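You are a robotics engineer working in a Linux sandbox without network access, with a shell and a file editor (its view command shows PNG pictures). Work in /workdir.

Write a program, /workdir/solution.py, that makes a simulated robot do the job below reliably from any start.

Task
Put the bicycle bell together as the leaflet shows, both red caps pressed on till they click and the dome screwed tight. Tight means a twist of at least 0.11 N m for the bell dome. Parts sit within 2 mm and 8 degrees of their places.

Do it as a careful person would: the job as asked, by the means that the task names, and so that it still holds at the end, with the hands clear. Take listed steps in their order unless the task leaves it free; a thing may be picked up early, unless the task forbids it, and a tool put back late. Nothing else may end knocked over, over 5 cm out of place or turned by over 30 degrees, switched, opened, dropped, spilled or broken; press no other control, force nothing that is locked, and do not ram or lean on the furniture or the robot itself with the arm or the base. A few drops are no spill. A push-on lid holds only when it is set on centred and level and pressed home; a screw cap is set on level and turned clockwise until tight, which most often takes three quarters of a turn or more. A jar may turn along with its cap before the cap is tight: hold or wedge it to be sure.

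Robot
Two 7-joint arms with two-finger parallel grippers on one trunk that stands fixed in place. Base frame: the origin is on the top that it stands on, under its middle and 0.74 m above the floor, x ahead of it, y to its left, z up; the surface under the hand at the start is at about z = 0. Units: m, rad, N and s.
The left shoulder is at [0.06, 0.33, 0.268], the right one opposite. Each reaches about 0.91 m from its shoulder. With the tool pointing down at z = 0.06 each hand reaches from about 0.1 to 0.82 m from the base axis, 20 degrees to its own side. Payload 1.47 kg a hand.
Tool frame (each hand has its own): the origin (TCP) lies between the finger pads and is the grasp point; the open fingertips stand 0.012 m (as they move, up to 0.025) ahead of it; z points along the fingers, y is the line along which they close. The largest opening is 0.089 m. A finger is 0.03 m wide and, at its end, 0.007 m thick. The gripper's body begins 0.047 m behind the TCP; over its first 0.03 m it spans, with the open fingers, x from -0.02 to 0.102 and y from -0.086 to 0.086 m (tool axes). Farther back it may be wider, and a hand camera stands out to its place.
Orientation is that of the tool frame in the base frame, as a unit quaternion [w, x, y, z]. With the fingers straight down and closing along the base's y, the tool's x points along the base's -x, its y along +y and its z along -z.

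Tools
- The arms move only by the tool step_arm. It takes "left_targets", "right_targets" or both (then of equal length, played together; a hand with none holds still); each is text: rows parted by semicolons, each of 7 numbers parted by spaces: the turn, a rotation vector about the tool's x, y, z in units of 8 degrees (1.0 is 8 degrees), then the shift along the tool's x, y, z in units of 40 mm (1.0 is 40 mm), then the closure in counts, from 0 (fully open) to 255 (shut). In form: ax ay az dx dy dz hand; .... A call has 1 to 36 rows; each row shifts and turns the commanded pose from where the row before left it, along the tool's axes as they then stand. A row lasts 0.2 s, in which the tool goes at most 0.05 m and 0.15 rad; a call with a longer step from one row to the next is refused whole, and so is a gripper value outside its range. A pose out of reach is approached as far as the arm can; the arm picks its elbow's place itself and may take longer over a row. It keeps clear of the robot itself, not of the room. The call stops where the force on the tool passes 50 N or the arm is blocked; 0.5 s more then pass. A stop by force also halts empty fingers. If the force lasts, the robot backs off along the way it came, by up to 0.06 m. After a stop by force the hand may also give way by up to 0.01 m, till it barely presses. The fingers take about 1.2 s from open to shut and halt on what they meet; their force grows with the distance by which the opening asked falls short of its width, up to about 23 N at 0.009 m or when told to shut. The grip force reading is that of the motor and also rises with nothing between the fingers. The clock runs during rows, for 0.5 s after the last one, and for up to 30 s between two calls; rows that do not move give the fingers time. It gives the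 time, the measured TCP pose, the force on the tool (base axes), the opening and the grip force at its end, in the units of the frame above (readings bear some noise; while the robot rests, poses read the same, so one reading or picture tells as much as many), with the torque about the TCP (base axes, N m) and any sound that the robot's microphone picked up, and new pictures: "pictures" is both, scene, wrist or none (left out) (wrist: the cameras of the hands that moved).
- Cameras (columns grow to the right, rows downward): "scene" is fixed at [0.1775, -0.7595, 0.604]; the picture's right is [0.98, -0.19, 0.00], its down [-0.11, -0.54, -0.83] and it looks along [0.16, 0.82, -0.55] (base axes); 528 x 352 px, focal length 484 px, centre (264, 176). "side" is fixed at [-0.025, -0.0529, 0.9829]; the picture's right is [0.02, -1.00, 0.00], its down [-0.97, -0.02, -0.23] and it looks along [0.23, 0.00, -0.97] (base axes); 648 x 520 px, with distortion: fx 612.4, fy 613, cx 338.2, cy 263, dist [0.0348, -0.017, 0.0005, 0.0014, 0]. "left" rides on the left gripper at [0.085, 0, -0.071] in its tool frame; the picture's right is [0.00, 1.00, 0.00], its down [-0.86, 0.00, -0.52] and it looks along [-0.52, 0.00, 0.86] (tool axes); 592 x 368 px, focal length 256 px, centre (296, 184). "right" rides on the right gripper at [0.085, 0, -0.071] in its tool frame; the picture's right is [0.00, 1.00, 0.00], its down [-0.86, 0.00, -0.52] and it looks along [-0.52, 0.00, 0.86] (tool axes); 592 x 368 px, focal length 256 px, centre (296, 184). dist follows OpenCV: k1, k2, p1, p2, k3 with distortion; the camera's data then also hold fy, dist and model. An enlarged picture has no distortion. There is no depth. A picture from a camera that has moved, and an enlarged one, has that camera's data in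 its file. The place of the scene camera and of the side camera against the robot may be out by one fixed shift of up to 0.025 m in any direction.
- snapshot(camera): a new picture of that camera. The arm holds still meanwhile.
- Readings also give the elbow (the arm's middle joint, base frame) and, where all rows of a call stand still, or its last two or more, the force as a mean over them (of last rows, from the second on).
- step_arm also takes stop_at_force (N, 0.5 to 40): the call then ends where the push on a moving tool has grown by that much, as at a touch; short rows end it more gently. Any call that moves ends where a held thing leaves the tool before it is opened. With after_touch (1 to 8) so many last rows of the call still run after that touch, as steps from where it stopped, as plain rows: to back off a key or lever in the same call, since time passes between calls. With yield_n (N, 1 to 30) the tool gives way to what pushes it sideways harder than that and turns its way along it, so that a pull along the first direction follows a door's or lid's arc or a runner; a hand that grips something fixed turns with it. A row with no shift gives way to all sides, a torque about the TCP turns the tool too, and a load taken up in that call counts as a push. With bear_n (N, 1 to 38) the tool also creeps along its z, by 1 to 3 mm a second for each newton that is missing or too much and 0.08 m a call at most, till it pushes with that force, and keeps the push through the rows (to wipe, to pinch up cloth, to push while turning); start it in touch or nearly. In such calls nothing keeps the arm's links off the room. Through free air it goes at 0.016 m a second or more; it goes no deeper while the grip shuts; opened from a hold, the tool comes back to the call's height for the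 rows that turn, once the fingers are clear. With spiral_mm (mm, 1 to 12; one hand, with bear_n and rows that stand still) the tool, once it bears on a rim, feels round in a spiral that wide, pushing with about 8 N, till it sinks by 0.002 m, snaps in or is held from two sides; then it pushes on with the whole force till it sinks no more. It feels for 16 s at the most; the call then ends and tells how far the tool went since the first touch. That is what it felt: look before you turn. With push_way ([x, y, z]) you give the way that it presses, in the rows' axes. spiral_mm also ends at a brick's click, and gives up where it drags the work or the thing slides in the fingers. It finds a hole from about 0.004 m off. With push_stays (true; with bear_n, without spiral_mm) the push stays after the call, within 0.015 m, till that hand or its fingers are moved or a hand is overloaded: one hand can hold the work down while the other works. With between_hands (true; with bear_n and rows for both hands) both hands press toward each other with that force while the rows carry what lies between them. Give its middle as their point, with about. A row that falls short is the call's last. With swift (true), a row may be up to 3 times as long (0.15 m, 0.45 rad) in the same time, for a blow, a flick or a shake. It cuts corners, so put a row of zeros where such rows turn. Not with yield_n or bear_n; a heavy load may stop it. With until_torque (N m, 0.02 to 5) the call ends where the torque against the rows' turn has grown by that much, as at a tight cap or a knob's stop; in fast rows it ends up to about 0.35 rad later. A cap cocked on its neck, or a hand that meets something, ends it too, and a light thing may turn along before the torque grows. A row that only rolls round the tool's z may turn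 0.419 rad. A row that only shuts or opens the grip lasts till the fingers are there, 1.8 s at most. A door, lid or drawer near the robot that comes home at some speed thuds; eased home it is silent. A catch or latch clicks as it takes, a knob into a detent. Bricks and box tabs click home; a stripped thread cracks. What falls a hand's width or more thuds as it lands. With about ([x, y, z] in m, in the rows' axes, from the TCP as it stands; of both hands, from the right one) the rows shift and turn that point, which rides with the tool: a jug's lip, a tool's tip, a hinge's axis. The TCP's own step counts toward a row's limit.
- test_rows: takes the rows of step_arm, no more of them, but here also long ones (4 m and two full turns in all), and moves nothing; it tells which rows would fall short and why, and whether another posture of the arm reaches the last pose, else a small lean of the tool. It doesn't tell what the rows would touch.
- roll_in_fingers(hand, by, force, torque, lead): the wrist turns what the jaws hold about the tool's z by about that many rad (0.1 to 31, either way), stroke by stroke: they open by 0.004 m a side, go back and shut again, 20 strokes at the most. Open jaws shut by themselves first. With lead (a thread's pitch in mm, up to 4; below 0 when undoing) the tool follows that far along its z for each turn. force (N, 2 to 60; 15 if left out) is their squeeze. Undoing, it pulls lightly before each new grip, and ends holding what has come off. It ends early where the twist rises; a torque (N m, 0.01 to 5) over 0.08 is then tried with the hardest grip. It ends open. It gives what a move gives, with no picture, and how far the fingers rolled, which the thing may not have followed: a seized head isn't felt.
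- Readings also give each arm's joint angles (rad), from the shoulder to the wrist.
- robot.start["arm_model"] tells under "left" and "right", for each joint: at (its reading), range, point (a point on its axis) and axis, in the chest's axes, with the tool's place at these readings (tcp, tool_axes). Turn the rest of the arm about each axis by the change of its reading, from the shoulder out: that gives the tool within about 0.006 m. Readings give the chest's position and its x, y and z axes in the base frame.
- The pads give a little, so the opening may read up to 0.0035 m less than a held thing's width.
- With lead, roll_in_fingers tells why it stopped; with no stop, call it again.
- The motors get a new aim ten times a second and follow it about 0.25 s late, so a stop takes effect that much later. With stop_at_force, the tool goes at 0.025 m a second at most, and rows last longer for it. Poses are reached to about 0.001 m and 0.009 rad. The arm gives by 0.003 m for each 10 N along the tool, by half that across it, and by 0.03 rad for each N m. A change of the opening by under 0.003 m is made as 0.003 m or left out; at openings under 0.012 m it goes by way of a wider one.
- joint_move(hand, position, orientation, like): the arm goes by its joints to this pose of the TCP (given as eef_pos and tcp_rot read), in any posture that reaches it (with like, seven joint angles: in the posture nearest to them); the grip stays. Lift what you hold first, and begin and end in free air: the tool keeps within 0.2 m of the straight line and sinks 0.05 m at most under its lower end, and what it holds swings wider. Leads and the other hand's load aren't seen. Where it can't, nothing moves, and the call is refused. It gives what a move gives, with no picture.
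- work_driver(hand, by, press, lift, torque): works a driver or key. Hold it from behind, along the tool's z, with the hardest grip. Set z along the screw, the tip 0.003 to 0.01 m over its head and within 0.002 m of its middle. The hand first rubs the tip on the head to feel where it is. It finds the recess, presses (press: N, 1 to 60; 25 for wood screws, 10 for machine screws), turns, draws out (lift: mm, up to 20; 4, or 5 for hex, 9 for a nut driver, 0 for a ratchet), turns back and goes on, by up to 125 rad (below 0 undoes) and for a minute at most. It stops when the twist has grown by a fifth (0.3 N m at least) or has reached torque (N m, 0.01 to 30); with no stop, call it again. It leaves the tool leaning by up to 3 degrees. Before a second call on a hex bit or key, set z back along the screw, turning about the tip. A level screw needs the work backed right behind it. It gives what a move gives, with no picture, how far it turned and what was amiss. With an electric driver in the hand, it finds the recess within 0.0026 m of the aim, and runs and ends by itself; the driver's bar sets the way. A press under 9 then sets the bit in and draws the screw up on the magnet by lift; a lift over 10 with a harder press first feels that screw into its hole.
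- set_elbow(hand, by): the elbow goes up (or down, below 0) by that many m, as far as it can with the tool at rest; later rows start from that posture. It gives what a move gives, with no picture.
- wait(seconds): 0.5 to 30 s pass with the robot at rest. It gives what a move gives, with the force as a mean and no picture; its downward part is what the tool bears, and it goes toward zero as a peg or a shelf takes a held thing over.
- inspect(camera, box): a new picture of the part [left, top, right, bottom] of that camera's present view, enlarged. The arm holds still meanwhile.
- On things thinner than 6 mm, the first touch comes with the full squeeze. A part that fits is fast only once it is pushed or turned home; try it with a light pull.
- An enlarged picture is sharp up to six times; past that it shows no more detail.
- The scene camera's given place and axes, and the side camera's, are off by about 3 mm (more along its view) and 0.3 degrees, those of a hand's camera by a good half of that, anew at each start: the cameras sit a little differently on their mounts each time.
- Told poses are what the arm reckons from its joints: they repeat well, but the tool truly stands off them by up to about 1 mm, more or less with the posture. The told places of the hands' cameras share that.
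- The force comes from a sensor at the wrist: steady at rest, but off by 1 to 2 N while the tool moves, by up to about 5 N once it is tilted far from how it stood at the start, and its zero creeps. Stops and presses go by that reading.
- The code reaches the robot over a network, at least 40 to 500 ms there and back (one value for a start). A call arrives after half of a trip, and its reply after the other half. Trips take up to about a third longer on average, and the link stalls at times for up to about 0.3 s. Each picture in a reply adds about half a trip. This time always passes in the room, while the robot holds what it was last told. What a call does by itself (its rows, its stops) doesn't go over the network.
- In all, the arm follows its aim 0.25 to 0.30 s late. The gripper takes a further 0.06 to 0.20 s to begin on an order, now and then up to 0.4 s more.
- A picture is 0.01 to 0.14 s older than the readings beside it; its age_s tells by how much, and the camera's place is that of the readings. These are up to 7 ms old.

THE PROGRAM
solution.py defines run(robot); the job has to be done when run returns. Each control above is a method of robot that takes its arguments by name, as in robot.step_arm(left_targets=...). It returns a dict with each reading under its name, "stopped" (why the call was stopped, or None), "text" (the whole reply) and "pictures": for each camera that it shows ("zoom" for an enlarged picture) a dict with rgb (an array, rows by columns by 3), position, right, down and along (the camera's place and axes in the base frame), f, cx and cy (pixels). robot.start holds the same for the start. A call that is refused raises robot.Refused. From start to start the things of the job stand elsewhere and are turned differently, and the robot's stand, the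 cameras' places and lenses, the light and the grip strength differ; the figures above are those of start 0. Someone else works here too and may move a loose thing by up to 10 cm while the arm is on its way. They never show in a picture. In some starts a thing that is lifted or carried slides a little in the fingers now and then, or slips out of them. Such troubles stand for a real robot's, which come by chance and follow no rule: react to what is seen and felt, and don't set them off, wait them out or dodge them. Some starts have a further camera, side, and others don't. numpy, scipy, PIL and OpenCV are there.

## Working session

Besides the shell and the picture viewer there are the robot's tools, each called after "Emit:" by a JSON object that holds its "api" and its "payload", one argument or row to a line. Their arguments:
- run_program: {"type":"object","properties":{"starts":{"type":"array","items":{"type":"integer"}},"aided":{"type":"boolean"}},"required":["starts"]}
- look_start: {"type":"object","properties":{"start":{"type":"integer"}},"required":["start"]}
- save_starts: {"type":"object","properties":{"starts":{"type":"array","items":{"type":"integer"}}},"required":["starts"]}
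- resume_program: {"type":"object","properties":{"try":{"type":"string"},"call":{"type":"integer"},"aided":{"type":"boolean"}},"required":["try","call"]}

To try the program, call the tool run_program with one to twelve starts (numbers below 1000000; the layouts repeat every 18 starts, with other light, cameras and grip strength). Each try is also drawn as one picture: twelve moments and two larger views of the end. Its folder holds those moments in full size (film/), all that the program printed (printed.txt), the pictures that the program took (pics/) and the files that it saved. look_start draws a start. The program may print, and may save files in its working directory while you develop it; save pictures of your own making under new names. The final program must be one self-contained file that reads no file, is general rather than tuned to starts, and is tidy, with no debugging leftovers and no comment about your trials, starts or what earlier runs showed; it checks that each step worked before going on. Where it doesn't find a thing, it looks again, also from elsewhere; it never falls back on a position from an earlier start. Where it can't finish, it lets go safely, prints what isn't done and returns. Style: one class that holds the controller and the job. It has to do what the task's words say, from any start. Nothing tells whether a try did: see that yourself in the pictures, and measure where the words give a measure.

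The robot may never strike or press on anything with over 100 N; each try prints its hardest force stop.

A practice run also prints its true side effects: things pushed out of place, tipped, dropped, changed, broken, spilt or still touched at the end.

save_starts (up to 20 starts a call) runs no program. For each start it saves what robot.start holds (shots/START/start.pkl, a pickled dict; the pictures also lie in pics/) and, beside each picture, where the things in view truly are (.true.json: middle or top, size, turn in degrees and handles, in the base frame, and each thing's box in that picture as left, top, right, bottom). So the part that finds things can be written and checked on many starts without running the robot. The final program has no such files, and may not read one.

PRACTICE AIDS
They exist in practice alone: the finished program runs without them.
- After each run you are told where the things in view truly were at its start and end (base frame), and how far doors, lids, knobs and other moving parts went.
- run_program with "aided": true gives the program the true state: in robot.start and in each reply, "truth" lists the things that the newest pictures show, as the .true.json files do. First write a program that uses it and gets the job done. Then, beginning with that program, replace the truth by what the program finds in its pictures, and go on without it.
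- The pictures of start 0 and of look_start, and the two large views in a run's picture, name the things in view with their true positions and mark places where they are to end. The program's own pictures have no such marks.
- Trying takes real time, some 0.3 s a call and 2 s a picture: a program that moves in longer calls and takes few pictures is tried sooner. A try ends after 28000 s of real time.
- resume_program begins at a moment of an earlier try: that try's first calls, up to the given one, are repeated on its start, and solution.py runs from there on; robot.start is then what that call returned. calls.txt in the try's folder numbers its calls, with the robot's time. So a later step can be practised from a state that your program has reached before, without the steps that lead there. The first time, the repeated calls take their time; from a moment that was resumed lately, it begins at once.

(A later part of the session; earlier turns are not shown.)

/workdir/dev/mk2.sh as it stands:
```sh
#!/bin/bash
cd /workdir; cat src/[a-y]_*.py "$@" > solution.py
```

```bash
cd /workdir; cat src/e_job.py
```

```text
    # ------------------------------------------------------------------------------ picking

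    @staticmethod
    def grips(name, seat):
        """Ways to hold a part that leave the fingers room at its seat, each with a cost."""
        kind = KINDS[name]
        inward = -1 if seat[1, 3] > 0 else 1
        for side in (1, -1):
            lean = -side * inward
            styles = [(7 * lean * (name not in ("rotor", "lever", "dome")), 0)]
            if name != "lever":
                senses = (lean, -lean) if name == "dome" else (lean,)
                styles += [(11 * sense, pitch * sense) for pitch in (15, 30) for sense in senses]
            facing = 90 * side + {"gear": 18, "dome": -75}.get(name, 0)
            for offset, pitch in styles:
                tips = hand_pose((-18.3 * (name == "lever"), 0, kind.tips + abs(pitch) / 15), facing, pitch)
                yield abs(pitch) / 8, tips @ shift(offset, 0, -tip_reach(kind.width))

    def work_effort(self, hand, goal, wrist):
        """The effort of working at a pose and above it."""
        return self.effort(hand, goal, wrist) + 0.3 * min(10, self.effort(hand, shift(z=90) @ goal, wrist))

    def postures(self, hand, goal):
        return [(self.work_effort(hand, goal, wrist), wrist) for wrist in WRISTS]

    def pin_of(self, where):
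        """The pin of its board on which a part sits, or None if it lies loose."""
        return next((pin for pin in self.pins if np.hypot(*where[:2, 3] - pin[:2]) < 4 and tilt_of(where) < 10), None)

    def floor(self, name, where):
        """The height that the fingertips must keep above when they take this part."""
        return 0 if self.pin_of(where) else lowest(where, SKINS[name]) + 0.5

    def crowding(self, take, opening, where, least=1):
        """The cost of taking a part at this pose for the lack of room round the hand."""
        gap = min(self.clearance(lifted(take, lift), opening, self.pin_of(where)) for lift in (0, 20, 45))
        return max(0, 20 - gap) / 5 + max(0, 3 - gap) if gap >= least else np.inf

    def plans(self, name, where, seat):
        """The ways to take a part from `where` straight to its seat."""
        kind, floor, plans = KINDS[name], self.floor(name, where), []
        for awkward, grip in self.grips(name, seat):
            placing = self.known["stand"][0] @ seat @ grip
            at_seat = {(hand, wrist): self.work_effort(hand, placing, wrist) for hand in HANDS for wrist in WRISTS}
            for turn in range(0, 360, kind.period or 24):
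                short = max(0, floor - lowest(where @ spin(turn) @ grip, hand_cloud(kind.width)))
                take = where @ spin(turn) @ shift(z=short) @ grip
                if tilt_of(where) > 60 or short > 3.7 or abs(take[2, 1]) > 0.4:
                    continue
                handicap = awkward + short / 2 + 8 * abs(take[2, 1]) + self.crowding(take, kind.opening, where)
                plans += [Plan(cost + handicap + self.work_effort(hand, take, wrist), hand, wrist,
                               shift(z=short) @ grip, kind.width, kind.opening, turn, True)
                          for (hand, wrist), cost in at_seat.items() if cost < 12 and handicap < np.inf]
        return [plan for plan in plans if plan.cost < 30]

    def holds(self, name, where, facing, lean):
        """The poses, facing and leaning so, in which the fingers can close on a part as it lies,
        each with the width there and a cost for contacts that are askew or near the pads' edges."""
        points = carry(where, SKINS[name])
        low, high = points.min(0), points.max(0)
        corner = 14 * abs(np.sin(np.radians(lean)))
        for offset in range(-28, 29, 4):
            tips = hand_pose((low + high) / 2, facing, lean)
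            tips[:3, 3] += offset * spin(facing)[:3, 0]
            tips[2, 3] = max(low[2] + 0.6, high[2] - 22) + corner
            x, y, z = carry(inverse(tips), points).T
            bite = np.minimum(14.7 - np.abs(x), -0.5 - z)
            if bite.max() < 1:
                continue
            left, right = y[bite > 1].min(), y[bite > 1].max()
            bulge = max(left - y[bite > -2.5].min(), y[bite > -2.5].max() - right)
            if bulge < 0.8 and right - left > 3:
                sides = [(np.abs(y - side) < 0.5) & (bite > 1) for side in (left, right)]
                skew = cdist(*(np.column_stack([x, z])[side] for side in sides)).min() / (right - left)
                cost = 20 * skew + 10 * bulge + 14 / min(bite[side].max() for side in sides)
                if skew < 1.2:
                    yield cost, tips @ shift(0, (left + right) / 2, -tip_reach(right - left)), round(right - left)

    def free_spots(self, hand):
        """Places on bare table within a hand's reach, each with a cost for being hemmed in or far from the bell."""
        bare = np.unique(np.round(self.bare / 21), axis=0) * 21
        costs = 8 * (1 - (cdist(bare, bare) < 100).sum(1) / 70) + np.abs(bare[:, 0] - 310) / 40
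        costs += np.abs(bare[:, 1] - self.known["stand"][0][1, 3]) / 150
        near = np.linalg.norm(bare - self.arms[hand]["point"][0, :2], axis=1) < 620
        spots = []
        for cost, *spot in sorted(zip(costs[near], *bare[near].T)):
            if 190 < spot[0] < 420 and len(spots) < 12 and all(np.linalg.norm(spot - other) > 70 for _, other in spots):
                spots.append((cost, np.array(spot)))
        return spots

    def releases(self, hand, wrist):
        """The poses in which a hand can let go over bare table, each with its cost and its lean."""
        releases = []
        for (cost, spot), facing, lean in product(self.free_spots(hand), range(0, 360, 45), RELEASE_LEANS):
            goal = hand_pose((*spot, max(20, lean - 42)), facing, lean) @ shift(z=-25)
            forearm = carry(goal, [(0, 0, -80), (0, 0, -160), (0, 0, -250)])
            if np.all(cdist(forearm[forearm[:, 2] < 140, :2], self.bare).min(1) < 30) and self.clearance(goal, 30) > 20:
                releases.append(((cost + self.work_effort(hand, goal, wrist)) / 2, lean, goal))
        return [release for release in releases if release[0] < 10]

    @staticmethod
    def landings(name, grip, width):
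        """For each lean, the cost of the part's tilt and fall when it is let go so, and the TCP's height for that."""
        landings = {}
        for lean in RELEASE_LEANS:
            tool = hand_pose((0, 0, 0), 0, lean)
            part, hand = lowest(tool @ inverse(grip), SKINS[name]), lowest(tool, hand_cloud(width)) - 1.5
            tilt, fall = tilt_of(tool @ inverse(grip)), max(0, part - hand)
            toppling = 12 * (tilt + fall / 2 > KINDS[name].topple) + np.clip(tilt - 60, 0, 80) / 2.5
            landings[lean] = max(15, tilt) / 8 + fall / 2.5 + toppling, -min(part, hand)
        return landings

    def relays(self, name, where):
        """The ways to take a part that cannot go straight to its seat and to set it down better."""
        plans, releases = [], cache(self.releases)
        for facing, lean in product(range(0, 360, 12), (-40, -30, -15, 0, 15, 30, 45)):
            effort = cache(lambda hand, wrist: self.work_effort(hand, take, wrist))
            for handicap, take, width in self.holds(name, where, facing, lean):
                grip, opening = inverse(where) @ take, width + 9
                handicap += 10 + 8 * (tilt_of(where) < 10) + self.crowding(take, opening, where)
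                landings = self.landings(name, grip, width)
                for hand, wrist in product(HANDS, WRISTS):
                    if handicap < np.inf and effort(hand, wrist) < 12 and releases(hand, wrist):
                        release = min(cost + landings[slant][0] for cost, slant, _ in releases(hand, wrist))
                        plans.append(Plan(handicap + effort(hand, wrist) + release, hand, wrist, grip, width, opening))
        return plans

    def drags(self, name, where):
        """The ways to set a corner of the shut fingers on top of a part that lies hemmed in."""
        points, plans = carry(where, SKINS[name]), []
        top = points[points[:, 2] > points[:, 2].max() - 1]
        for facing, lean in product(range(0, 360, 15), (-40, -25, 25, 45)):
            nearest = top[np.argmin(lean * top @ spin(facing)[:3, 0])]
            take = hand_pose((top.mean(0) + nearest) / 2, facing, lean) @ shift(15 * np.sign(lean), 0, -tip_reach(0))
            handicap = self.crowding(take, 0, where, -1) + self.crowding(lifted(take, 36), 24, where, -1)
            plans += [Plan(handicap + self.work_effort(hand, take, wrist), hand, wrist, inverse(where) @ take, 0, 24)
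                      for hand, wrist in product(HANDS, WRISTS) if handicap < np.inf]
        return [plan for plan in plans if plan.cost < 40]

    @staticmethod
    def style(plan):
        return plan.hand, round(plan.width / 4), round(tilt_of(plan.grip) / 10), plan.direct

    def measure(self, name, views, guess):
        """A part's pose from two views, and how well they show it."""
        kind, loose = KINDS[name], not self.pin_of(guess)
        slack = (5, 5, 2, *[4 if loose else 0.3] * 2, 10 if kind.period else 0.1)
        views = [crisp(view) for view in views] if name == "dome" else views
        where, share = cross_sight(views, kind.shape, [guess], 8, slack)
        return sight(views[1], kind.shape, [guess], 8, slack) if loose and share < 0.5 else (where, share)

    def check_hold(self):
        """Looks where the held part now sits in the fingers."""
        name, kind = self.held.name, KINDS[self.held.name]
        if self.width() < self.held.plan.width / 2:
            self.held, self.last_seen = None, self.tool()[:3, 3]
            if self.width() > 2:
                self.move(width=kind.opening)
            raise Hitch(f"the {name} is not in the fingers")
        if not self.held.plan.direct:
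            return
        view = self.look(carry(self.tool() @ self.held.where, (0, 0, 15 * (name == "dome"))), 2 * kind.patch[1] + 12)
        view = crisp(view) if name == "dome" else view
        guess = view["tool"] @ self.held.where
        turns = (0, -6, 6) if name == "gear" else (0,)
        spare = 4 if kind.period else 0.1
        fits = [fit([view], kind.shape, guess @ spin(turn), (0.4, 0.4, 0.4, 2, 2, spare)) for turn in turns]
        where, share = max(fits, key=lambda result: result[1])
        if share < 0.6 or np.linalg.norm((where - guess)[:3, 3]) > 1:
            tilts = [guess @ spin(turn) @ pose(turn=guess[:3, :3].T @ view["tool"][:3, 1] * tilt)
                     for turn in turns for tilt in (0, -8, 8, -16, 16)]
            starts = search(view, kind.shape, tilts, 8) + [shift(z=-sag) @ tilt for tilt in tilts for sag in (3, 6, 9)]
            fits += [fit([view], kind.shape, start, (3, 3, 3, 5, 5, spare)) for start in starts]
            where, share = max(fits, key=lambda result: result[1] - 0.03 * np.hypot(*(result[0] - guess)[:2, 3]))
        else:
            where = slide(view, where, guess, where[:3, 3] - view["camera"][:3, 3])
        if share < 0.4:
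            raise Hitch(f"the {name} does not show in the fingers")
        self.held = self.held._replace(where=inverse(view["tool"]) @ where)

    def approach(self, name, where, seat):
        """Brings an open hand over the part by the easiest plan that the arm can follow."""
        plans = self.plans(name, where, seat)
        if not plans or self.setbacks:
            plans += self.relays(name, where)
        if (not plans or self.letdowns_at(where[:3, 3]) > 1) and lowest(where, SKINS[name]) < BOARD_TOP + 3:
            plans = self.drags(name, where) or plans
        centre = carry(where, (0, 0, 15 * (name == "dome")))
        for _ in range(min(len(plans), 16)):
            plan = min(plans, key=lambda other: other.cost + 0.3 * (other.hand != self.hand)
                       + self.setbacks[other.hand, other.wrist] + self.setbacks[self.style(other)])
            self.use(plan.hand)
            sights = self.hover(where @ spin(plan.turn) @ plan.grip, plan.wrist, 36,
                                centre, 2 * KINDS[name].patch[1] + 14, plan.opening)
            if sights:
                return plan, *sights
            plans = [other for other in plans if other is not plan]
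            self.setbacks[plan.hand, plan.wrist] += 0.7
        raise Hitch(f"no hand can get at the {name}")

    def drag(self, take):
        """Bears lightly on a part with shut fingers and draws it toward where there is most room."""
        def openness(way):
            low = shift(z=3 - lowest(take, hand_cloud(0))) @ take
            return sum(min(1, self.clearance(shift(*way * far) @ low, 0) / far) for far in (8, 20, 45))

        way = max((spin(angle)[:3, 0] for angle in range(0, 360, 20)), key=openness)
        self.move(width=0)
        self.move(lifted(take, 15), pace=10)
        self.move(lifted(take, -5), pace=1.5, stop_at_force=4)
        start = shift(z=-2.5) @ self.aim[self.hand]
        self.move(start, rest=1)
        self.move(shift(*45 * way) @ start, pace=3, stop_at_force=12)
        self.move(lifted(self.aim[self.hand], 40), pace=10)

    def pick(self, name, seat):
        """Takes a part of this kind, if it can in a grip with which it goes onto the seat.
        One that it cannot take at all it draws out into the open."""
        guess = self.known[name].pop(0)
        self.last_seen = guess[:3, 3]
        plan, views, way_back = self.approach(name, guess, seat)
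        where, share = self.measure(name, views, guess)
        self.setbacks[self.style(plan)] += 1.5
        if share < (0.5 if plan.direct else 0.42):
            raise Hitch(f"the {name} is no longer where it was")
        if tilt_of(where) < 5:
            where = shift(*where[:3, 3]) @ spin(yaw_of(where))
        where = self.settle(name, views[1], where) @ spin(plan.turn)
        take = where @ plan.grip
        if not plan.width:
            return self.drag(take)
        low = int(lowest(take, hand_cloud(plan.width)) < self.floor(name, where) + 1)
        aside = shift(*where[:3, 0] * -1.7 * (name == "lever" and plan.direct))
        if not (self.move(aside @ lifted(take, 32 if name == "dome" else 20), pace=10)
                and self.move(aside @ lifted(take, -3 * low), pace=3 - 1.5 * low, rest=low, stop_at_force=5)):
            if np.linalg.norm((self.tool() - aside @ take)[:3, 3]) > 3:
                self.setbacks[plan.hand, plan.wrist] += 1
                raise Hitch(f"the fingers cannot get round the {name}")
            self.move(lifted(self.aim[self.hand], tip_reach(plan.width) - tip_reach(plan.opening) - 0.5))
        self.move(inverse(aside) @ self.aim[self.hand], width=0)
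        self.move(rest=4)
        self.held = Held(name, inverse(self.tool()) @ where, plan)
        if not self.move(lifted(take, 20), pace=3, stop_at_force=25):
            self.held = None
            self.move(width=plan.opening)
            raise Hitch(f"the {name} does not come free")
        self.check_hold()
        self.move(*way_back[1:], pace=20)

    def landing_sites(self):
        """Poses for letting go of the held part, first those that leave it upright and easy to take to its seat."""
        name, where, plan = self.held
        kind, landings = KINDS[name], self.landings(name, inverse(where), plan.width)

        @cache
        def onward(x, y, turn):
            upright = shift(x, y, -lowest(np.eye(4), SKINS[name])) @ spin(turn)
            return min((plan.cost for plan in self.plans(name, upright, STEPS[len(self.fitted)][1])), default=30)

        sites = [(cost + landings[lean][0], shift(z=landings[lean][1] - goal[2, 3]) @ goal)
                 for cost, lean, goal in self.releases(self.hand, self.wrist())]
        sites = sorted(sites, key=lambda site: site[0])[:30]
        for index, (cost, goal) in enumerate(sites):
            x, y = np.round((goal @ where)[:2, 3] / 70) * 70
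            turn = round(yaw_of(goal @ where) / 15) * 15 if kind.period > 90 else 0
            sites[index] = cost + onward(x, y, turn) / (3 if tilt_of(goal @ where) < kind.topple else 12), goal
        return [goal for _, goal in sorted(sites, key=lambda site: site[0])[:15]]

    def set_down(self):
        """Lowers the held part onto bare table, as nearly upright as the hand can turn it, and lets go."""
        _, where, plan = self.held
        self.rise(self.aim[self.hand][2, 3] + 35 * (self.aim[self.hand][2, 3] < 140))
        for goal in self.landing_sites():
            above = shift(z=20) @ goal
            if self.swing(goal, self.wrist()) and self.in_reach(above, goal) and self.move(above, pace=20):
                break
        else:
            goal = shift(z=-self.aim[self.hand][2, 3]) @ self.aim[self.hand]
        self.move(goal, pace=1.5, rest=2, stop_at_force=4)
        self.last_seen = (self.tool() @ where)[:3, 3]
        self.held = None
        self.move(width=min(OPEN, plan.width + 30))
        self.move(shift(z=60) @ self.aim[self.hand], pace=10)

    # ------------------------------------------------------------------------------ placing

    def hover_any(self, goal, lift, width=None):
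        """Hovers over a pose at the bell and returns both views. Only an empty hand may roll its wrist over."""
        stand = self.known["stand"][0]
        options = sorted((cost + (wrist != self.wrist()), wrist) for cost, wrist in self.postures(self.hand, goal))
        for wrist in [self.wrist()] if self.held else [wrist for cost, wrist in options if cost < np.inf]:
            sights = self.hover(goal, wrist, lift, carry(stand, (0, 0, 8)), 80, width)
            if sights:
                return sights[0]
        self.setbacks[self.hand, self.wrist()] += 3
        raise Hitch("the hand cannot get to the bell")

    def locate_stand(self, views):
        """Measures the stand anew, as the working hand sees it in its present posture."""
        views = [{**view, "screens": view["screens"] + self.assembly()[1:]} for view in views]
        before = self.known["stand"][0]
        stand, share = cross_sight(views, STAND, [before], 5, (3, 3, 3, 0.1, 0.1, 1))
        if share > 0.5:
            stand = slide(views[1], stand, (stand + before) / 2, (0, 0, 1))
            self.known["stand"] = [shift(*stand[:3, 3]) @ spin(yaw_of(stand))]

    def measure_turn(self, name, view):
        """Notes how far the lever or the rotor stands turned from its seat."""
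        shape, seat = KINDS[name].shape, self.known["stand"][0] @ dict(STEPS)[name]
        view = {**view, "screens": view["screens"] + [pair for pair in self.assembly() if pair[0] is not shape]}
        guesses = [seat @ spin(turn) for turn in range(-42, 43, 6)]
        where, share = sight(view, shape, guesses, 1, (0.5, 0.5, 0.5, 2, 2, 5))
        if share < 0.5:
            raise Hitch(f"the {name} does not show on the bell")
        self.turns[name] = yaw_of(inverse(seat) @ where)

    def hold_for(self, place):
        """The hand's pose that brings the held part to this place."""
        goal = place @ inverse(self.held.where)
        if self.held.name in ("lever", "rotor"):
            return goal
        return place @ spin(wrap(yaw_of(self.aim[self.hand]) - yaw_of(goal))) @ inverse(self.held.where)

    def insert(self, place):
        """Lowers the held part onto its pin; where it lands on top of that, it tries again close by."""
        entry = KINDS[self.held.name].entry
        nearby = sorted(product(np.arange(-2, 3) * 0.9, repeat=2), key=lambda xy: np.hypot(xy[0], 1.6 * xy[1]))
        for offset in nearby:
            goal = shift(*(spin(yaw_of(self.tool()))[:3, :2] @ offset)) @ self.hold_for(place)
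            if self.move(shift(z=entry + 3) @ goal, pace=8, stop_at_force=8):
                self.move(shift(z=-0.5) @ goal, pace=1, rest=2, stop_at_force=7)
            self.check_hold()
            where = self.tool() @ self.held.where
            if where[2, 3] - place[2, 3] < min(3.5, 0.7 * entry) and tilt_of(where) < 7:
                return
            self.move(shift(z=3) @ self.aim[self.hand])
        raise Hitch(f"the {self.held.name} does not go on")

    def upright_grip(self, name, seat):
        """The upright grip on a fitted part that suits the working hand best."""
        grips = [grip for cost, grip in self.grips(name, seat) if cost == 0]
        return min(grips, key=lambda grip: min(self.postures(self.hand, self.known["stand"][0] @ seat @ grip)))

    def clicked(self):
        return "snap" in self.sounds or "click" in self.sounds

    def press_cap(self, seat):
        """Presses on top of a cap with shut fingers, keeping them from wandering; tells whether it has clicked."""
        push = shift(z=-KINDS["cap"].tips) @ self.upright_grip("cap", seat)
        if not self.clicked():
            views = self.hover_any(self.on_stand("cap", seat) @ push, 25, 0)
            self.locate_stand(views)
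            self.measure_turn("rotor", views[0])
            start = self.on_stand("cap", seat) @ push
            radial = np.cross(start[:3, 1], (0, 0, 1))
            self.move(shift(z=3) @ start, pace=8, stop_at_force=8)
            self.move(start, pace=1, rest=2)
            while not self.clicked() and self.force()[2] < PRESS and start[2, 3] - self.aim[self.hand][2, 3] < 22:
                drift = (inverse(start) @ self.tool())[1, 3]
                ease = 0.15 * (self.force() @ radial) * radial - 0.7 * drift * start[:3, 1]
                if not self.move(shift(*ease[:2], -1.5) @ self.aim[self.hand], pace=0.75, rest=2):
                    break
            self.move(start, shift(z=6) @ start, pace=1.5)
        return self.clicked()

    def screw_dome(self, place):
        """Turns the dome down its thread in quarter turns, with the fingers clear of the lever;
        tells whether it got tight. One that binds within two turns sits cocked, and is turned back."""
        kind = KINDS["dome"]
        first = yaw_of(place) + 43 + 180 * (abs(wrap(yaw_of(self.tool()) - yaw_of(place))) > 90)
        centre = (self.tool() @ self.held.where)[:3, 3]
        grip, sweep, idle, snug = shift(*-centre) @ self.aim[self.hand], 45, self.twist(), False

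        def hand_at(turn):
            return shift(*centre) @ spin(-turn) @ grip

        for stroke in range(1, 28):
            if not snug:
                snug = not self.move(*map(hand_at, np.arange(7.5, sweep + 1, 7.5)), until_torque=0.07)
            if snug and stroke < 9:
                self.move(hand_at(0))
                return False
            turn = wrap(yaw_of(grip) - yaw_of(self.aim[self.hand]))
            while turn < sweep - 1:
                turn += 1.5
                self.move(hand_at(turn), rest=2)
                if self.twist() - idle >= TIGHT:
                    return True
            snug = self.twist() - idle > 0.05
            centre = np.r_[centre[:2] + 0.1 * self.force()[:2], place[2, 3] - min(THREAD, 0.2 * stroke)]
            grip, sweep = hand_pose((0, 0, kind.tips + tip_reach(kind.width)), first), 90
            self.held = None
            self.move(width=kind.opening - 2)
            self.move(hand_at(0))
            idle = self.twist()
            self.move(width=0)
        return False

    @staticmethod
    def is_at(where, place):
        return np.linalg.norm((where - place)[:3, 3]) < 3 and tilt_of(where) < 12

    def seated(self, name, seat):
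        """Whether a part is seen at its seat, from where the hand is or else from a little farther off."""
        kind, place = KINDS[name], self.on_stand(name, seat) @ shift(z=-THREAD * (name == "dome"))
        for _ in range(3):
            view = self.look(carry(place, (0, 0, 15 * (name == "dome"))), 2 * kind.patch[1] + 20)
            view = crisp(view) if name == "dome" else {**view, "screens": view["screens"] + self.assembly()[1:]}
            guesses = [place @ spin(turn) for turn in (range(-24, 25, 6) if kind.period else (0,))]
            where, share = sight(view, kind.shape, guesses, 4, (1, 1, 1, 3, 3, 10 if kind.period else 0.1))
            if share > 0.55 and self.is_at(where, place):
                return True
            self.move(shift(z=20) @ self.aim[self.hand] @ shift(x=-20), rest=1)
        return False

    def let_go(self, name, lift=0):
        """Opens the fingers round a part, after a lift that gives them room, and draws them up clear of it."""
        self.held, self.last_seen = None, self.tool()[:3, 3]
        self.move(shift(z=lift) @ self.aim[self.hand], rest=1)
        self.move(width=KINDS[name].opening)
        self.move(shift(z=KINDS[name].entry + 22) @ self.aim[self.hand], pace=8, rest=1)

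    def place(self, name, seat):
        """Brings the held part onto its seat, fastens it if it is to be fastened, and lets go."""
        views = self.hover_any(self.known["stand"][0] @ seat @ inverse(self.held.where), KINDS[name].entry + 22)
        self.check_hold()
        for view in views:
            view["screens"].append((KINDS[name].shape, view["tool"] @ self.held.where))
        self.locate_stand(views)
        if name in ("ring", "cap"):
            self.measure_turn("rotor", views[0])
        self.insert(self.on_stand(name, seat))
        tight = name == "dome" and self.screw_dome(self.on_stand(name, seat))
        self.let_go(name, {"lever": 3.5, "dome": 0}.get(name, 1))
        if name == "dome" and not tight:
            raise Hitch("the dome does not get tight")
        if not self.seated(name, seat):
            raise (DeadEnd if tight else Hitch)(f"the {name} does not sit on its seat")

    def straighten(self, name, handle, seat):
        """Tells whether the lever or the rotor stands straight; if it does not, turns it back by a handle."""
        pivot, grip = dict(STEPS)[name], shift(z=3.5 * (name == "lever")) @ self.upright_grip(handle, seat)
        views = self.hover_any(self.known["stand"][0] @ seat @ grip, 30, KINDS[handle].opening)
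        self.locate_stand(views)
        self.measure_turn(name, views[0])
        stand, turn = self.known["stand"][0], self.turns[name]
        if abs(turn) < 3.5:
            return True
        way = [stand @ pivot @ spin(angle) @ inverse(pivot) @ seat @ grip for angle in np.linspace(turn, 0, 4)]
        self.move(shift(z=15) @ way[0], pace=10)
        if self.move(way[0], pace=2, stop_at_force=6):
            self.move(width=0)
            self.move(*way[1:], pace=1, rest=2)
        self.let_go(handle)
        return False

    # ------------------------------------------------------------------------------ the whole job

    def fit_part(self, name, seat):
        """Takes a part to its seat and tells whether it is there. A lost part is first looked for,
        and one that lies awkwardly is only set down better, as is a dome that lies loose on the bell."""
        if len(self.known[name]) < [other for other, _ in STEPS[len(self.fitted):]].count(name):
            if name != "dome" and self.is_over_bell(self.tool()):
                self.rise(self.known["stand"][0][2, 3] + 70)
                if self.seated(name, seat):
                    return True
            self.find(name, self.last_seen)
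            if name != "dome" and self.is_at(self.known[name][0], self.on_stand(name, seat)):
                del self.known[name][0]
                return True
        in_the_way = name == "dome" and self.is_over_bell(self.known[name][0])
        if name == "dome" and not in_the_way:
            self.askew = [part for part, handle, place in (("rotor", *self.fitted[-1]), ("lever", *STEPS[0]))
                          if not self.persist(6, self.straighten, part, handle, place)]
        self.pick(name, seat)
        if in_the_way or not (self.held and self.held.plan.direct):
            return False
        self.place(name, seat)
        return True

    def persist(self, times, step, *arguments):
        """Repeats a step until it tells that it has worked, and ends each attempt with an empty hand."""
        for _ in range(times):
            try:
                if step(*arguments):
                    return True
            except Hitch as hitch:
                print(f"Hitch: {hitch}.")
                self.letdowns.append(self.last_seen[:2])
            with suppress(Hitch):
                if self.held:
                    self.set_down()
        return False

    def run(self):
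        undone = [name for name, _ in STEPS]
        try:
            for self.hand in ("right", "left"):
                self.rise(400)
                self.park()
                self.table += table_ends(self.look())
            self.survey()
            for name, seat in STEPS:
                self.setbacks, self.letdowns = Counter(), []
                self.sounds, self.last_seen = "", self.known["stand"][0][:3, 3]
                if not self.persist(20, self.fit_part, name, seat):
                    raise DeadEnd(f"the {name} could not be fitted")
                self.fitted.append((name, seat))
                if name == "cap" and not self.persist(4, self.press_cap, seat):
                    raise DeadEnd("the cap does not click")
                undone.remove(name)
        except (Hitch, DeadEnd) as reason:
            print(f"Stopped: {reason}.")
        self.park()
        undone += [f"straightening the {name}" for name in self.askew]
        print(f"Not done: {', '.join(undone)}." if undone else "The bell is put together.")
```

```bash
cd /workdir; cat src/c_arm.py src/d_find.py
```

```text
# ---------------------------------------------------------------------------------- the job
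TRAVEL, ROLL_HEIGHT = 190, 290  # heights for moves in free air
TABLE_DEPTH, BOARD_TOP = 650, 8.7
RELEASE_LEANS = (0, 20, 40, 55, 65, 75)

# Something to keep clear of: an upright box with rounded corners, or without its halves a cylinder.
Post = namedtuple("Post", "x y radius top half_x half_y turn", defaults=(0, 0, 0))
TRUNK_POSTS = [Post(0, 0, 48, 55), Post(-20, 0, 25, 112, 68), Post(-10, 0, 22, 900)]
STAND_POSTS = [Post(0, 0, 29, 1), Post(0, 41.2, 0, -7, 16, 8.5), Post(0, -6, 0, -6, 12, 39),
               Post(0, 0, 0, -63, 32, 61.5), *[Post(x, y, 6, -58) for x in (-23, 23) for y in (-53, 53)]]

# rest: height of the origin on its board or the table; patch: radii of its colour patch;
# period: its turn of symmetry; width, opening: jaws on it and round it; tips: where the
# fingertips hold it, above its origin; entry: how far it slides down its pin;
# topple: the greatest tilt from which it falls back upright.
Kind = namedtuple("Kind", "shape rest patch period width opening tips entry topple")
KINDS = {"stand": Kind(STAND, 72, (40, 72), 360, 0, 0, 0, 0, 0),
         "lever": Kind(LEVER, 27, (15, 25), 360, 4, 12.6, -1.5, 9, 60),
         "gear": Kind(GEAR, 29.5, (8, 14), 18, 18.4, 28, -4.3, 9.6, 60),
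         "rotor": Kind(ROTOR, 36.5, (12, 23), 180, 12, 21, -8.3, 27, 23),
         "ring": Kind(RING, 25, (7, 11), 0, 14, 22, -5.5, 7, 60),
         "cap": Kind(CAP, 27, (5, 10), 0, 10, 18, -6, 4, 50),
         "dome": Kind(DOME, 0, (21, 33), 0, 57, 68, 3, 24, 60)}
SKINS = {name: skin(kind.shape) for name, kind in KINDS.items()}
PARTS = [name for name in KINDS if name != "stand"]

# The boards that the parts come on: two kinds that stand in line along each, and its half width.
BOARDS = (("rotor", "gear", 45), ("cap", "ring", 52))

# The leaflet's steps, each with the part's seat on the stand; the dome's is the start of its thread.
STEPS = [("lever", shift(*LEVER_PIN, 7) @ spin(-10)), ("gear", shift(*GEAR_PIN, 9.5)), ("rotor", shift(z=19.5)),
         *[("ring", shift(*peg, 17)) for peg in PEGS], *[("cap", shift(*peg, 24)) for peg in PEGS],
         ("dome", shift(z=9))]
THREAD = 3.2  # how far the dome goes down its thread
TIGHT = 0.18  # N m
PRESS = 41  # the hardest push on a cap, in N

# grip: the tool's pose in the frame of the part, once that is turned by `turn` about its own axis;
# width: that of the part between the fingers, or 0 if it is only dragged;
# direct: whether the part goes straight to its seat, or is first set down to be taken anew.
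Plan = namedtuple("Plan", "cost hand wrist grip width opening turn direct", defaults=(0, False))
# where: the part's pose in the tool frame.
Held = namedtuple("Held", "name where plan")


class Hitch(Exception):
    """A step did not work out, but may be tried again."""


class DeadEnd(Exception):
    """The job cannot be finished."""


class BellAssembly:
    """Controller of both arms and their cameras, and the job itself."""

    def __init__(self, robot):
        self.robot, self.state = robot, robot.start
        self.hand = "left"
        self.aim = {hand: self.tool(hand) for hand in HANDS}
        self.closure = dict.fromkeys(HANDS, 0)
        self.arms = {hand: self.read_arm(hand) for hand in HANDS}
        self.told_mount = {hand: inverse(self.tool(hand)) @ self.told_camera(robot.start["pictures"][hand])
                           for hand in HANDS}
        self.mount = dict(self.told_mount)
        self.calibrated = set()
        self.known = {name: [] for name in KINDS}
        self.table = [-500, 500]
        self.table_colour = None
        self.paper, self.bare = np.zeros((0, 2)), np.zeros((0, 2))
        self.pins, self.boards = [], []
        self.fitted, self.askew, self.turns = [], [], {"lever": 0, "rotor": 0}
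        self.held, self.last_seen, self.letdowns = None, None, []
        self.sounds = ""
        self.setbacks = Counter()

    # ------------------------------------------------------------------------------ readings

    def call(self, control, **arguments):
        """Calls one of the robot's controls and notes any sound that comes with the reply."""
        reply = getattr(self.robot, control)(**arguments)
        self.sounds += " ".join(row for row in reply["text"].splitlines() if "heard" in row)
        return reply

    def read_arm(self, hand):
        model = self.robot.start["arm_model"][hand]
        axes = np.array(model["axis"])
        turn = Rotation.from_matrix(np.array(model["tool_axes"]).T).as_rotvec(degrees=True)
        return {"at": np.degrees(model["at"]), "range": np.degrees(model["range"]),
                "point": 1000 * np.array(model["point"]), "axis": axes / np.linalg.norm(axes, axis=1)[:, None],
                "tool": pose(1000 * np.array(model["tcp"]), turn),
                "chest": 1000 * np.array(self.robot.start["chest position"])}

    def tool(self, hand=None):
        w, x, y, z = self.state[f"{hand or self.hand}_tcp_rot"]
        return pose(1000 * np.array(self.state[f"{hand or self.hand}_eef_pos"]),
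                    Rotation.from_quat([x, y, z, w]).as_rotvec(degrees=True))

    def width(self):
        return 1000 * self.state[f"{self.hand}_grip_width"]

    def force(self):
        return np.array(self.state[f"{self.hand}_force"])

    def twist(self):
        return self.state[f"{self.hand}_torque"][2]

    def angles(self):
        return np.degrees(self.state[f"{self.hand}_joint angles"])

    def wrist(self):
        return min(WRISTS, key=lambda wrist: abs(wrist - self.angles()[4]))

    @staticmethod
    def told_camera(picture):
        axes = Rotation.from_matrix(np.array([picture[key] for key in ("right", "down", "along")]).T)
        return pose(1000 * np.array(picture["position"]), axes.as_rotvec(degrees=True))

    def look(self, at=None, size=None):
        """A view through the working hand's camera, enlarged to show `size` mm around `at`."""
        whole = self.robot.start["pictures"][self.hand]
        if at is None:
            picture = self.call("snapshot", camera=self.hand)["pictures"][self.hand]
        else:
            frame = np.array(whole["rgb"].shape[1::-1])
            x, y, depth = carry(inverse(self.tool() @ self.mount[self.hand]), at)
            half = frame / 2 * np.clip(size * whole["f"] / depth / frame[1], 1 / 6, 1)
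            middle = np.clip([whole["cx"], whole["cy"]] + whole["f"] * np.array([x, y]) / depth, half, frame - half)
            window = [round(v) for v in (*(middle - half), *(middle + half))]
            picture = self.call("inspect", camera=self.hand, box=window)["pictures"]["zoom"]
        tool = self.told_camera(picture) @ inverse(self.told_mount[self.hand])
        rgb = np.asarray(picture["rgb"])
        return {"rgb": rgb, "soft": cv2.GaussianBlur(np.sqrt(np.float32(rgb) + 4), (0, 0), 1),
                "f": picture["f"], "centre": np.array([picture["cx"], picture["cy"]]),
                "camera": tool @ self.mount[self.hand], "tool": tool,
                "screens": [(fingers(self.width(), 0.3), tool @ FINGER_AXES)]}

    # ------------------------------------------------------------------------------ room to move

    def paper_gap(self, points, radius=0):
        """How far balls round the points stay in front of the leaflets, which lean away from the robot."""
        beside = np.abs(points[:, 1:2] - self.paper[:, 1]) < radius + 15
        return np.min(self.paper[:, 0] + 0.4 * points[:, 2:] - points[:, :1] - radius, where=beside, initial=999)

    def on_stand(self, name, seat):
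        """The pose of a part at its seat. Rings and caps go round with the rotor, as far as that was seen turned."""
        return self.known["stand"][0] @ spin(self.turns["rotor"] * (name in ("rotor", "ring", "cap"))) @ seat

    def built(self):
        """The stand and the parts on it, as (name, pose) pairs."""
        seats = [("stand", np.eye(4)), *self.fitted] if self.known["stand"] else []
        return [(name, self.on_stand(name, seat)) for name, seat in seats]

    def posts(self):
        """What is known to stand on the table, apart from the parts and their pins."""
        posts = TRUNK_POSTS + self.boards + [Post(*self.arms[hand]["point"][0, :2], 62, 330) for hand in HANDS]
        for stand in self.known["stand"]:
            posts += [Post(*carry(stand, (x, y, 0))[:2], radius, stand[2, 3] + top, half_x, half_y, yaw_of(stand))
                      for x, y, radius, top, half_x, half_y, _ in STAND_POSTS]
        return posts

    def clearance(self, tool, width, own_pin=None):
        """The least gap between the hand at this pose and the things on the table."""
        posts = self.posts() + [pin for pin in self.pins if pin != own_pin]
        x, y, radius, top, half_x, half_y, turn = np.array(posts).T
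        points = carry(tool, hand_cloud(width))
        local = (points[:, :1] - x + 1j * (points[:, 1:2] - y)) * np.exp(-1j * np.radians(turn))
        beside = np.hypot(np.maximum(abs(local.real) - half_x, 0), np.maximum(abs(local.imag) - half_y, 0)) - radius
        gap = min(np.maximum(beside, points[:, 2:] - top).min(), self.paper_gap(points))
        for name, where in self.built() + [(name, where) for name in PARTS for where in self.known[name]]:
            if np.linalg.norm(points - where[:3, 3], axis=1).min() < 130:
                spots = carry(where, SKINS[name][::5])
                gap = min(gap, np.maximum(cdist(points[:, :2], spots[:, :2]) - 4, points[:, 2:] - spots[:, 2]).min())
        return gap

    def room(self, hand, angles):
        """How far the arm stays clear of the table, of the leaflets and of any wall at the table's ends."""
        tool, joints, axes = arm_chain(self.arms[hand], angles)
        elbow_housing = joints[3] + 80 * axes[3]
        x, y, _ = np.vstack([elbow_housing, joints[3:], carry(tool, [(0, 40, -30), (0, -40, -30), (70, 0, -70)])]).T
        margins = (80, 90, 110, 110, 90, 55, 55, 55)
        walls = np.min([y - min(self.table), max(self.table) - y, TABLE_DEPTH - x], 0) - margins
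        paper = min(self.paper_gap(joints[5:6], 75), self.paper_gap(carry(tool, [(0, 0, -150)]), 50))
        return min(walls.min(), joints[3:, 2].min() - 75, paper)

    def effort(self, hand, goal, wrist):
        """How awkward a pose is for a hand: for its joints, its elbow, and for nearness to the shoulders."""
        angles = joint_angles(self.arms[hand], goal, wrist)
        room = -1 if angles is None else self.room(hand, angles)
        if room < 0:
            return np.inf
        flange_and_camera = carry(goal, [(0, 0, -200), (100, 0, -70)])[:, :2]
        crowding = 0
        for side in HANDS:
            needed = (215, 160) if side != hand else (150 if wrist > 0 else 195, 135)
            distances = np.linalg.norm(flange_and_camera - self.arms[side]["point"][0, :2], axis=1)
            crowding += np.maximum(needed - distances, 0).sum()
        return strain(self.arms[hand], angles) + crowding / 8 + max(0, 50 - room) / 25

    # ------------------------------------------------------------------------------ motion

    def path(self, goals, pace):
        """Poses that lead from the commanded one straight from goal to goal, `pace` mm at a time,
        in steps that the arm takes without rounding them."""
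        path = [self.aim[self.hand]]
        for start, goal in zip([path[0], *goals], goals):
            way = inverse(start) @ goal
            count = int(max(1, np.ceil(np.linalg.norm(way[:3, 3]) / pace), np.ceil(np.linalg.norm(turn_of(way)) / 8)))
            for part in np.arange(1, count + 1) / count:
                step = inverse(path[-1]) @ start @ pose(part * way[:3, 3], part * turn_of(way))
                path.append(path[-1] @ pose(step[:3, 3].round(1), np.degrees(np.radians(turn_of(step)).round(3))))
        return path

    def targets(self, path):
        steps = [inverse(before) @ after for before, after in zip(path, path[1:])]
        rows = [" ".join(f"{v:.5f}" for v in (*turn_of(step) / 8, *step[:3, 3] / 40)) for step in steps]
        return {f"{self.hand}_targets": "; ".join(f"{row} {self.closure[self.hand]}" for row in rows)}

    def in_reach(self, *goals):
        return "fall short" not in self.call("test_rows", **self.targets(self.path(goals, 1000)[:37]))["text"]

    def move(self, *goals, pace=30, width=None, rest=0, **options):
        """Moves the working hand straight through the goals; tells whether it got there unhindered.
        On its way down among the things on the table it always stops at a touch."""
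        if width is not None:
            self.closure[self.hand] = int(np.clip(round(255 * (1 - width / OPEN)), 0, 255))
        path = self.path(goals or [self.aim[self.hand]], pace)
        path += [path[-1]] * rest
        if path[-1][2, 3] < min(path[0][2, 3] - 5, TRAVEL - 10):
            options.setdefault("stop_at_force", 12)
        for first in range(0, len(path) - 1, 36):
            stretch = path[first:first + 37]
            self.state = self.call("step_arm", **self.targets(stretch), **options)
            if not self.arrive(stretch):
                return False
        return True

    def arrive(self, path):
        """Whether the last call got to the end of its path; notes the pose that later rows start from."""
        close = np.linalg.norm((self.tool() - path[-1])[:3, 3]) < 4 + 0.4 * np.linalg.norm(self.force())
        finished = close and not self.state["stopped"] and "out of reach" not in self.state["text"]
        self.aim[self.hand] = path[-1] if finished else self.tool()
        if self.held and "left the tool" in self.state["text"]:
            name, self.held, self.last_seen = self.held.name, None, self.tool()[:3, 3]
            raise Hitch(f"the {name} has slipped out of the fingers")
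        if "on the row's line" in self.state["text"]:
            way = (path[-1] - path[0])[:3, 3]
            self.aim[self.hand] = shift(*way * (way @ (self.tool() - path[-1])[:3, 3]) / (way @ way + 1e-9)) @ path[-1]
        return finished

    def rise(self, height=TRAVEL, ahead=-np.inf):
        """Draws the hand up to at least this height, and at least so far ahead of the trunk."""
        x, _, z = self.aim[self.hand][:3, 3]
        if height > z + 1 or ahead > x + 1:
            self.move(shift(max(0, ahead - x), 0, max(0, height - z)) @ self.aim[self.hand])

    def joint_move(self, *route):
        """Goes through these postures in free air if there is room all the way; tells whether it got there."""
        legs = zip([self.angles(), *route], route)
        room = [self.room(self.hand, angles) for leg in legs for angles in np.linspace(*leg, 6)]
        if min(room) < min(0, room[0]):
            return False
        for angles in route:
            goal = arm_chain(self.arms[self.hand], angles)[0]
            x, y, z, w = Rotation.from_matrix(goal[:3, :3]).as_quat().tolist()
            try:
                self.state = self.call("joint_move", hand=self.hand, position=(goal[:3, 3] / 1000).tolist(),
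                                       orientation=[w, x, y, z], like=np.radians(angles).tolist())
            except self.robot.Refused:
                return False
            if not self.arrive([goal]):
                return False
        return True

    def roll_over(self, wrist):
        """Rolls the forearm to this posture, high over the table and in steps that keep the swing known."""
        for x, y in ((330, 250), (330, 120), (330, 380), (400, 150), (400, 300), (380, 30)):
            station = (x, y * SIDE[self.hand], ROLL_HEIGHT)
            ends = [joint_angles(self.arms[self.hand], hand_pose(station, 180 * bool(roll)), roll)
                    for roll in (self.wrist(), wrist)]
            if all(end is not None for end in ends) and self.joint_move(*np.linspace(*ends, 4)):
                return True
        return False

    def swing(self, goal, wrist=0):
        """Carries the hand through free air to above the goal, or to a roomier pose near that."""
        goal = shift(z=max(0, TRAVEL - goal[2, 3])) @ goal
        self.rise(140)
        self.rise(TRAVEL, ahead=170)
        for roll in (0, wrist):
            if self.wrist() not in (wrist, roll) and not self.roll_over(roll):
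                return False
        for *start, limit in ((TRAVEL, 170, 4), (TRAVEL + 60, 260, 4), (TRAVEL + 60, 260, 9)):
            self.rise(*start)
            for ahead, above in ((0, 0), (0, 60), (50, 30), (100, 50), (50, 100), (150, 100)):
                gate = shift(ahead, 0, above) @ goal
                if (self.effort(self.hand, gate, wrist) < limit + ahead / 50
                        and self.joint_move(joint_angles(self.arms[self.hand], gate, wrist))):
                    return True
        return False

    def park(self):
        """Puts the working hand high on its own side, clear of the work and of the other arm."""
        home = hand_pose((300, 370 * SIDE[self.hand], 520), 0)
        return self.swing(home) or (self.swing(hand_pose((300, 0, 400), 0)) and self.swing(home))

    def use(self, hand):
        if hand != self.hand:
            if not self.park():
                raise Hitch(f"the {self.hand} hand cannot get out of the way")
            self.hand = hand
        if hand not in self.calibrated:
            self.calibrate()

    def outlooks(self, high, near, target, wrist, width):
        """Poses round `high` that show the target clear of the fingers and from another angle than `near`."""
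        def ray(tool):
            return unit(target - (tool @ self.mount[self.hand])[:3, 3])

        found = []
        for x, y in product((-70, -45, -20, 20), (0, 60, -60)):
            outlook = shift(*(spin(yaw_of(high))[:3, :2] @ (x, y))) @ high
            _, down, along = ray(outlook) @ (outlook @ self.mount[self.hand])[:3, :3]
            parallax = np.degrees(np.arccos(min(1, ray(outlook) @ ray(near))))
            if -0.56 < down / along < 0.1 * bool(y) and self.clearance(outlook, width) > 10:
                cost = max(0, 28 - parallax) / 6 + abs(y) / 120 + self.effort(self.hand, outlook, wrist)
                found.append((cost, outlook))
        return [outlook for cost, outlook in sorted(found, key=lambda entry: entry[0]) if cost < np.inf]

    def hover(self, goal, wrist, lift, target, size, width=None):
        """Brings the hand to `lift` over the goal, with one view of the target from high up and
        another from there. Returns both views and the way back, or None if there is no way."""
        high, near = lifted(goal, max(95, 145 - goal[2, 3])), lifted(goal, lift)
        outlooks = self.outlooks(high, near, target, wrist, width or self.width())
        if not (outlooks and self.swing(outlooks[0], wrist)):
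            return None
        for outlook in outlooks[:3]:
            way = [outlook, lifted(near, 45), near]
            if self.in_reach(*way, goal):
                if not self.move(outlook, width=width):
                    return None
                first = self.look(target, size)
                if not self.move(*way[1:], pace=20, rest=1):
                    return None
                return [first, self.look(target, size)], way[::-1]
        return None

    # ------------------------------------------------------------------------------ finding

    def calibrate(self):
        """Finds how the camera truly sits on the hand from pictures of its own fingers."""
        for y in (0, 150, -150):
            self.swing(hand_pose((340, SIDE[self.hand] * (200 + y), 340), 0, 12))
            views = []
            for width in (60, 24):
                self.move(width=width)
                view = self.look(carry(self.tool(), (0, 0, 8)), 55)
                views.append({**view, "screens": [], "shape": fingers(self.width()),
                              "camera": self.told_mount[self.hand]})
            starts = [FINGER_AXES @ shift(x=along) for along in range(-9, 10, 3)]
            starts += search(views[1], views[1]["shape"], starts, 6, len(starts))
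            fits = [fit(views, None, FINGER_AXES, (2, 2, 2, 0.2, 0.2, 0.05), start, (12, 10, 8, 6, 4, 3, 2.5, 2.5))
                    for start in starts]
            where, share = max(fits, key=lambda result: result[1])
            if share > 0.6:
                self.mount[self.hand] = FINGER_AXES @ inverse(where) @ self.told_mount[self.hand]
                self.calibrated.add(self.hand)
                return
        raise Hitch(f"the {self.hand} camera does not show its fingers")

    def assembly(self):
        return [(KINDS[name].shape, where) for name, where in self.built()]

    @staticmethod
    def identify(name, view, place):
        """Fits a kind of thing that stands upright near a place, turned any way."""
        kind = KINDS[name]
        upright, radius = shift(place[0], place[1], kind.rest), 12 + kind.patch[1] / 2
        if name == "dome":
            leaning = [upright @ shift(z=6) @ spin(a) @ pose(turn=(14, 0, 0)) @ spin(-a) for a in range(0, 360, 45)]
            return sight(crisp(view), DOME, [upright, *leaning], radius, (5, 5, 2, 4, 4, 0.1))
        guesses = [upright @ spin(angle) for angle in range(0, kind.period or 1, 6 if name == "gear" else 9)]
        return sight(view, kind.shape, guesses, radius, (5, 5, 1.5, 0.3, 0.3, 10 if kind.period else 0.1))

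    def overview(self, y, x=340, facing=0):
        """Looks over the table from near one station. Returns the view and what its pixels look like."""
        self.use("left")
        self.rise(140)
        self.move(width=0)
        y = np.clip(y, -320, max(self.table) - 180)
        if not (self.swing(hand_pose((x, y, 320), facing, 12)) or self.swing(hand_pose((300, y, 320), 0, 12))):
            raise Hitch("the hand cannot get to its lookout")
        view = self.look()
        view["screens"] = [(fingers(0, 1), view["tool"] @ FINGER_AXES)]
        if facing == 0:
            self.table_colour = np.median(np.float32(view["rgb"][60:230]).reshape(-1, 3), 0) + 4
        likeness = colours(view, self.table_colour)
        self.bare = np.vstack([self.bare, bare_table(view, self.table_colour)])
        if facing == 0:
            elsewhere = self.paper[np.abs(self.paper[:, 1] - y) > 150]
            self.paper = np.vstack([elsewhere, paper_edge(view, likeness["paper"])])
            self.table += table_ends(view)
        beside_trunk = 1 - silhouette(view, TRUNK)
        return view, {name: image * beside_trunk for name, image in likeness.items()}

    def candidates(self, name, view, likeness, near, z=20):
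        """Places at this height that may hold a thing of this kind, the best and those nearest to `near` first."""
        found = patches(view, likeness[name], z, *KINDS[name].patch)
        found.sort(key=lambda entry: (1 + np.sum((entry[1] - near)[:2] ** 2) / 150 ** 2) / entry[0])
        view = {**view, "screens": view["screens"] + self.assembly()}
        return [place for _, place in found
                if place[0] > -45 and not screened(view, [place])[0] and self.paper_gap(place[None]) > 0]

    def is_taken(self, place, names):
        return any(np.linalg.norm(where[:2, 3] - place[:2]) < KINDS[name].patch[1] + 4
                   for name in names for where in self.known[name])

    def close_look(self, name, place, margin=0):
        view = self.look(place + (0, 0, 25 * (name == "stand")), 2.6 * KINDS[name].patch[1] + 20 + margin)
        return {**view, "screens": view["screens"] + self.assembly()}

    def scan(self, y, wanted):
        """Takes a close look at whatever may be wanted of the things in view from one station."""
        try:
            view, likeness = self.overview(y)
        except Hitch:
            return
        for name, count in wanted.items():
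            near = self.known["stand"][0][:3, 3] if self.known["stand"] else (240, y, 0)
            misses = 0
            for place in self.candidates(name, view, likeness, near):
                if len(self.known[name]) < count and misses < 4 and not self.is_taken(place, PARTS):
                    where, share = self.identify(name, self.close_look(name, place), place)
                    if share > 0.62:
                        self.known[name].append(where)
                    else:
                        misses += 1

    def survey(self):
        """Goes from station to station until the stand and all parts are known, and notes their boards."""
        def missing():
            wanted = Counter(["stand", *[name for name, _ in reversed(STEPS)]])
            return {name: count for name, count in wanted.items() if len(self.known[name]) < count}

        for y in (200, -60, 330, -300, 80, 450):
            if not self.known["stand"]:
                self.scan(y, missing())
        if not self.known["stand"]:
            raise DeadEnd("the bell's stand is not to be seen")
        for offset in (-120, 120, 0, -270, 270, -190, 190):
            if missing():
                self.scan(self.known["stand"][0][1, 3] + offset, missing())
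        self.pins = [Post(*where[:2, 3], *((16, 20) if name == "lever" else (4, 28)))
                     for name in PARTS if name != "dome" for where in self.known[name]]
        for first, second, half in BOARDS:
            if self.known[first] and self.known[second]:
                start, middle = (np.mean(self.known[name], 0)[:2, 3] for name in (first, second))
                x, y = unit(middle - start)
                self.boards.append(Post(*middle + (14 * x, 14 * y), 1, 7, 90, half, np.degrees(np.arctan2(y, x))))

    def settle(self, name, view, where):
        """A part's pose slid along its ray from the camera onto the table or a board, if it is about that low."""
        height = lowest(where, SKINS[name]) - self.known["stand"][0][2, 3] + KINDS["stand"].rest
        gap = height - BOARD_TOP * (height > BOARD_TOP / 2)
        return slide(view, where, shift(z=-gap) @ where, (0, 0, 1)) if height < BOARD_TOP + 3 else where

    def examine(self, name, place):
        """The pose of a part that may lie any way up near a place, from two views; None if it is not there."""
        kind, station = KINDS[name], self.aim[self.hand]
        middle = (SKINS[name].min(0) + SKINS[name].max(0)) / 2
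        prepare, least = (crisp, 0.72) if name == "dome" else (dict, 0.55)
        slack = (10, 10, 10, 15, 15, 15 if kind.period else 0.1)
        first = prepare(self.close_look(name, place))
        guesses = [shift(*place) @ way_up @ shift(*-middle) for way_up in ways_up(kind.period)]
        fits = fullest([first], kind.shape, search(first, kind.shape, guesses, 10, 120), slack, least)[:12]
        beyond = 100 * np.sign(carry(inverse(station), place)[1])
        for aside in (station @ shift(y=-beyond), station @ shift(y=beyond)):
            if fits and self.effort(self.hand, aside, 0) < 10 and self.swing(aside):
                views = [prepare(self.close_look(name, fits[0][:3, 3], 25)), first]
                crossed = [cross_sight(views, kind.shape, [where], 20, slack)[0] for where in fits]
                for where in fullest(views, kind.shape, crossed, slack, least):
                    if not can_rest(where, SKINS[name]):
                        where = fit([first], kind.shape, where, slack)[0]
                    alike = name == "ring" and tilt_of(where) > 90
                    return self.settle(name, first, where @ pose(2 * middle, (180, 0, 0)) if alike else where)
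        return None

    def is_over_bell(self, where):
        return np.hypot(*(where - self.known["stand"][0])[:2, 3]) < 50

    def is_borne(self, name, where):
        """Whether there is something under a part for it to lie on: the table, a board, a pin or the bell."""
        stand, heights = self.known["stand"][0][:3, 3], carry(where, SKINS[name])[:, 2]
        on_pin = any(np.hypot(*where[:2, 3] - pin[:2]) < pin.radius + KINDS[name].patch[1] for pin in self.pins)
        high_enough = heights.max() > stand[2] + 28 if name == "dome" else heights.min() > stand[2] - 8
        return (self.is_over_bell(where) and high_enough) or heights.min() < (35 if on_pin else 17)

    def letdowns_at(self, place):
        return sum(np.linalg.norm(spot - place[:2]) < 8 for spot in self.letdowns)

    def is_new(self, name, place):
        """Whether a place holds no known part of this kind, nor has been tried in vain several times."""
        fitted = any(other == name and np.linalg.norm(where[:2, 3] - place[:2]) < 8 for other, where in self.built())
        return not (fitted or self.is_taken(place, [name]) or self.letdowns_at(place) > 4)

    def find(self, name, near):
        """Looks from several sides for one more part of this kind, on the table and on the bell."""
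        x, y, stand = np.clip(near[0], 230, 340), near[1], self.known["stand"][0][:3, 3]
        for station in ((y + 90,), (y - 90,), (y, x, -90), (y, x, 90), (y + 250,), (y - 250,), (y + 450,), (y - 450,)):
            try:
                view, likeness = self.overview(*station)
            except Hitch:
                continue
            on_bell = [place for place in self.candidates(name, view, likeness, stand, stand[2] + 25)
                       if np.hypot(*(place - stand)[:2]) < 40 and self.is_new(name, place)]
            on_table = [place for place in self.candidates(name, view, likeness, near) if self.is_new(name, place)]
            for place in on_table[:2] + on_bell[:1] + on_table[2:4]:
                where = self.examine(name, place)
                if where is not None and self.is_new(name, where[:3, 3]) and self.is_borne(name, where):
                    self.known[name].insert(0, where)
                    return
        raise DeadEnd(f"the {name} is not to be seen where a hand can get at it")
```

```bash
cd /workdir; cp -r src src_v9; dev/mk2.sh dev/tail.py; python -m py_compile solution.py && echo ok; awk 'length>120' solution.py | wc -l; python -m pyflakes solution.py 2>&1 | head; cp solution.py dev/clean_v4.py; tail -5 solution.py
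```

```text
ok
0
python3.13: No module named pyflakes
        print(f"Not done: {', '.join(undone)}." if undone else "The bell is put together.")


def run(robot):
    BellAssembly(robot).run()
```

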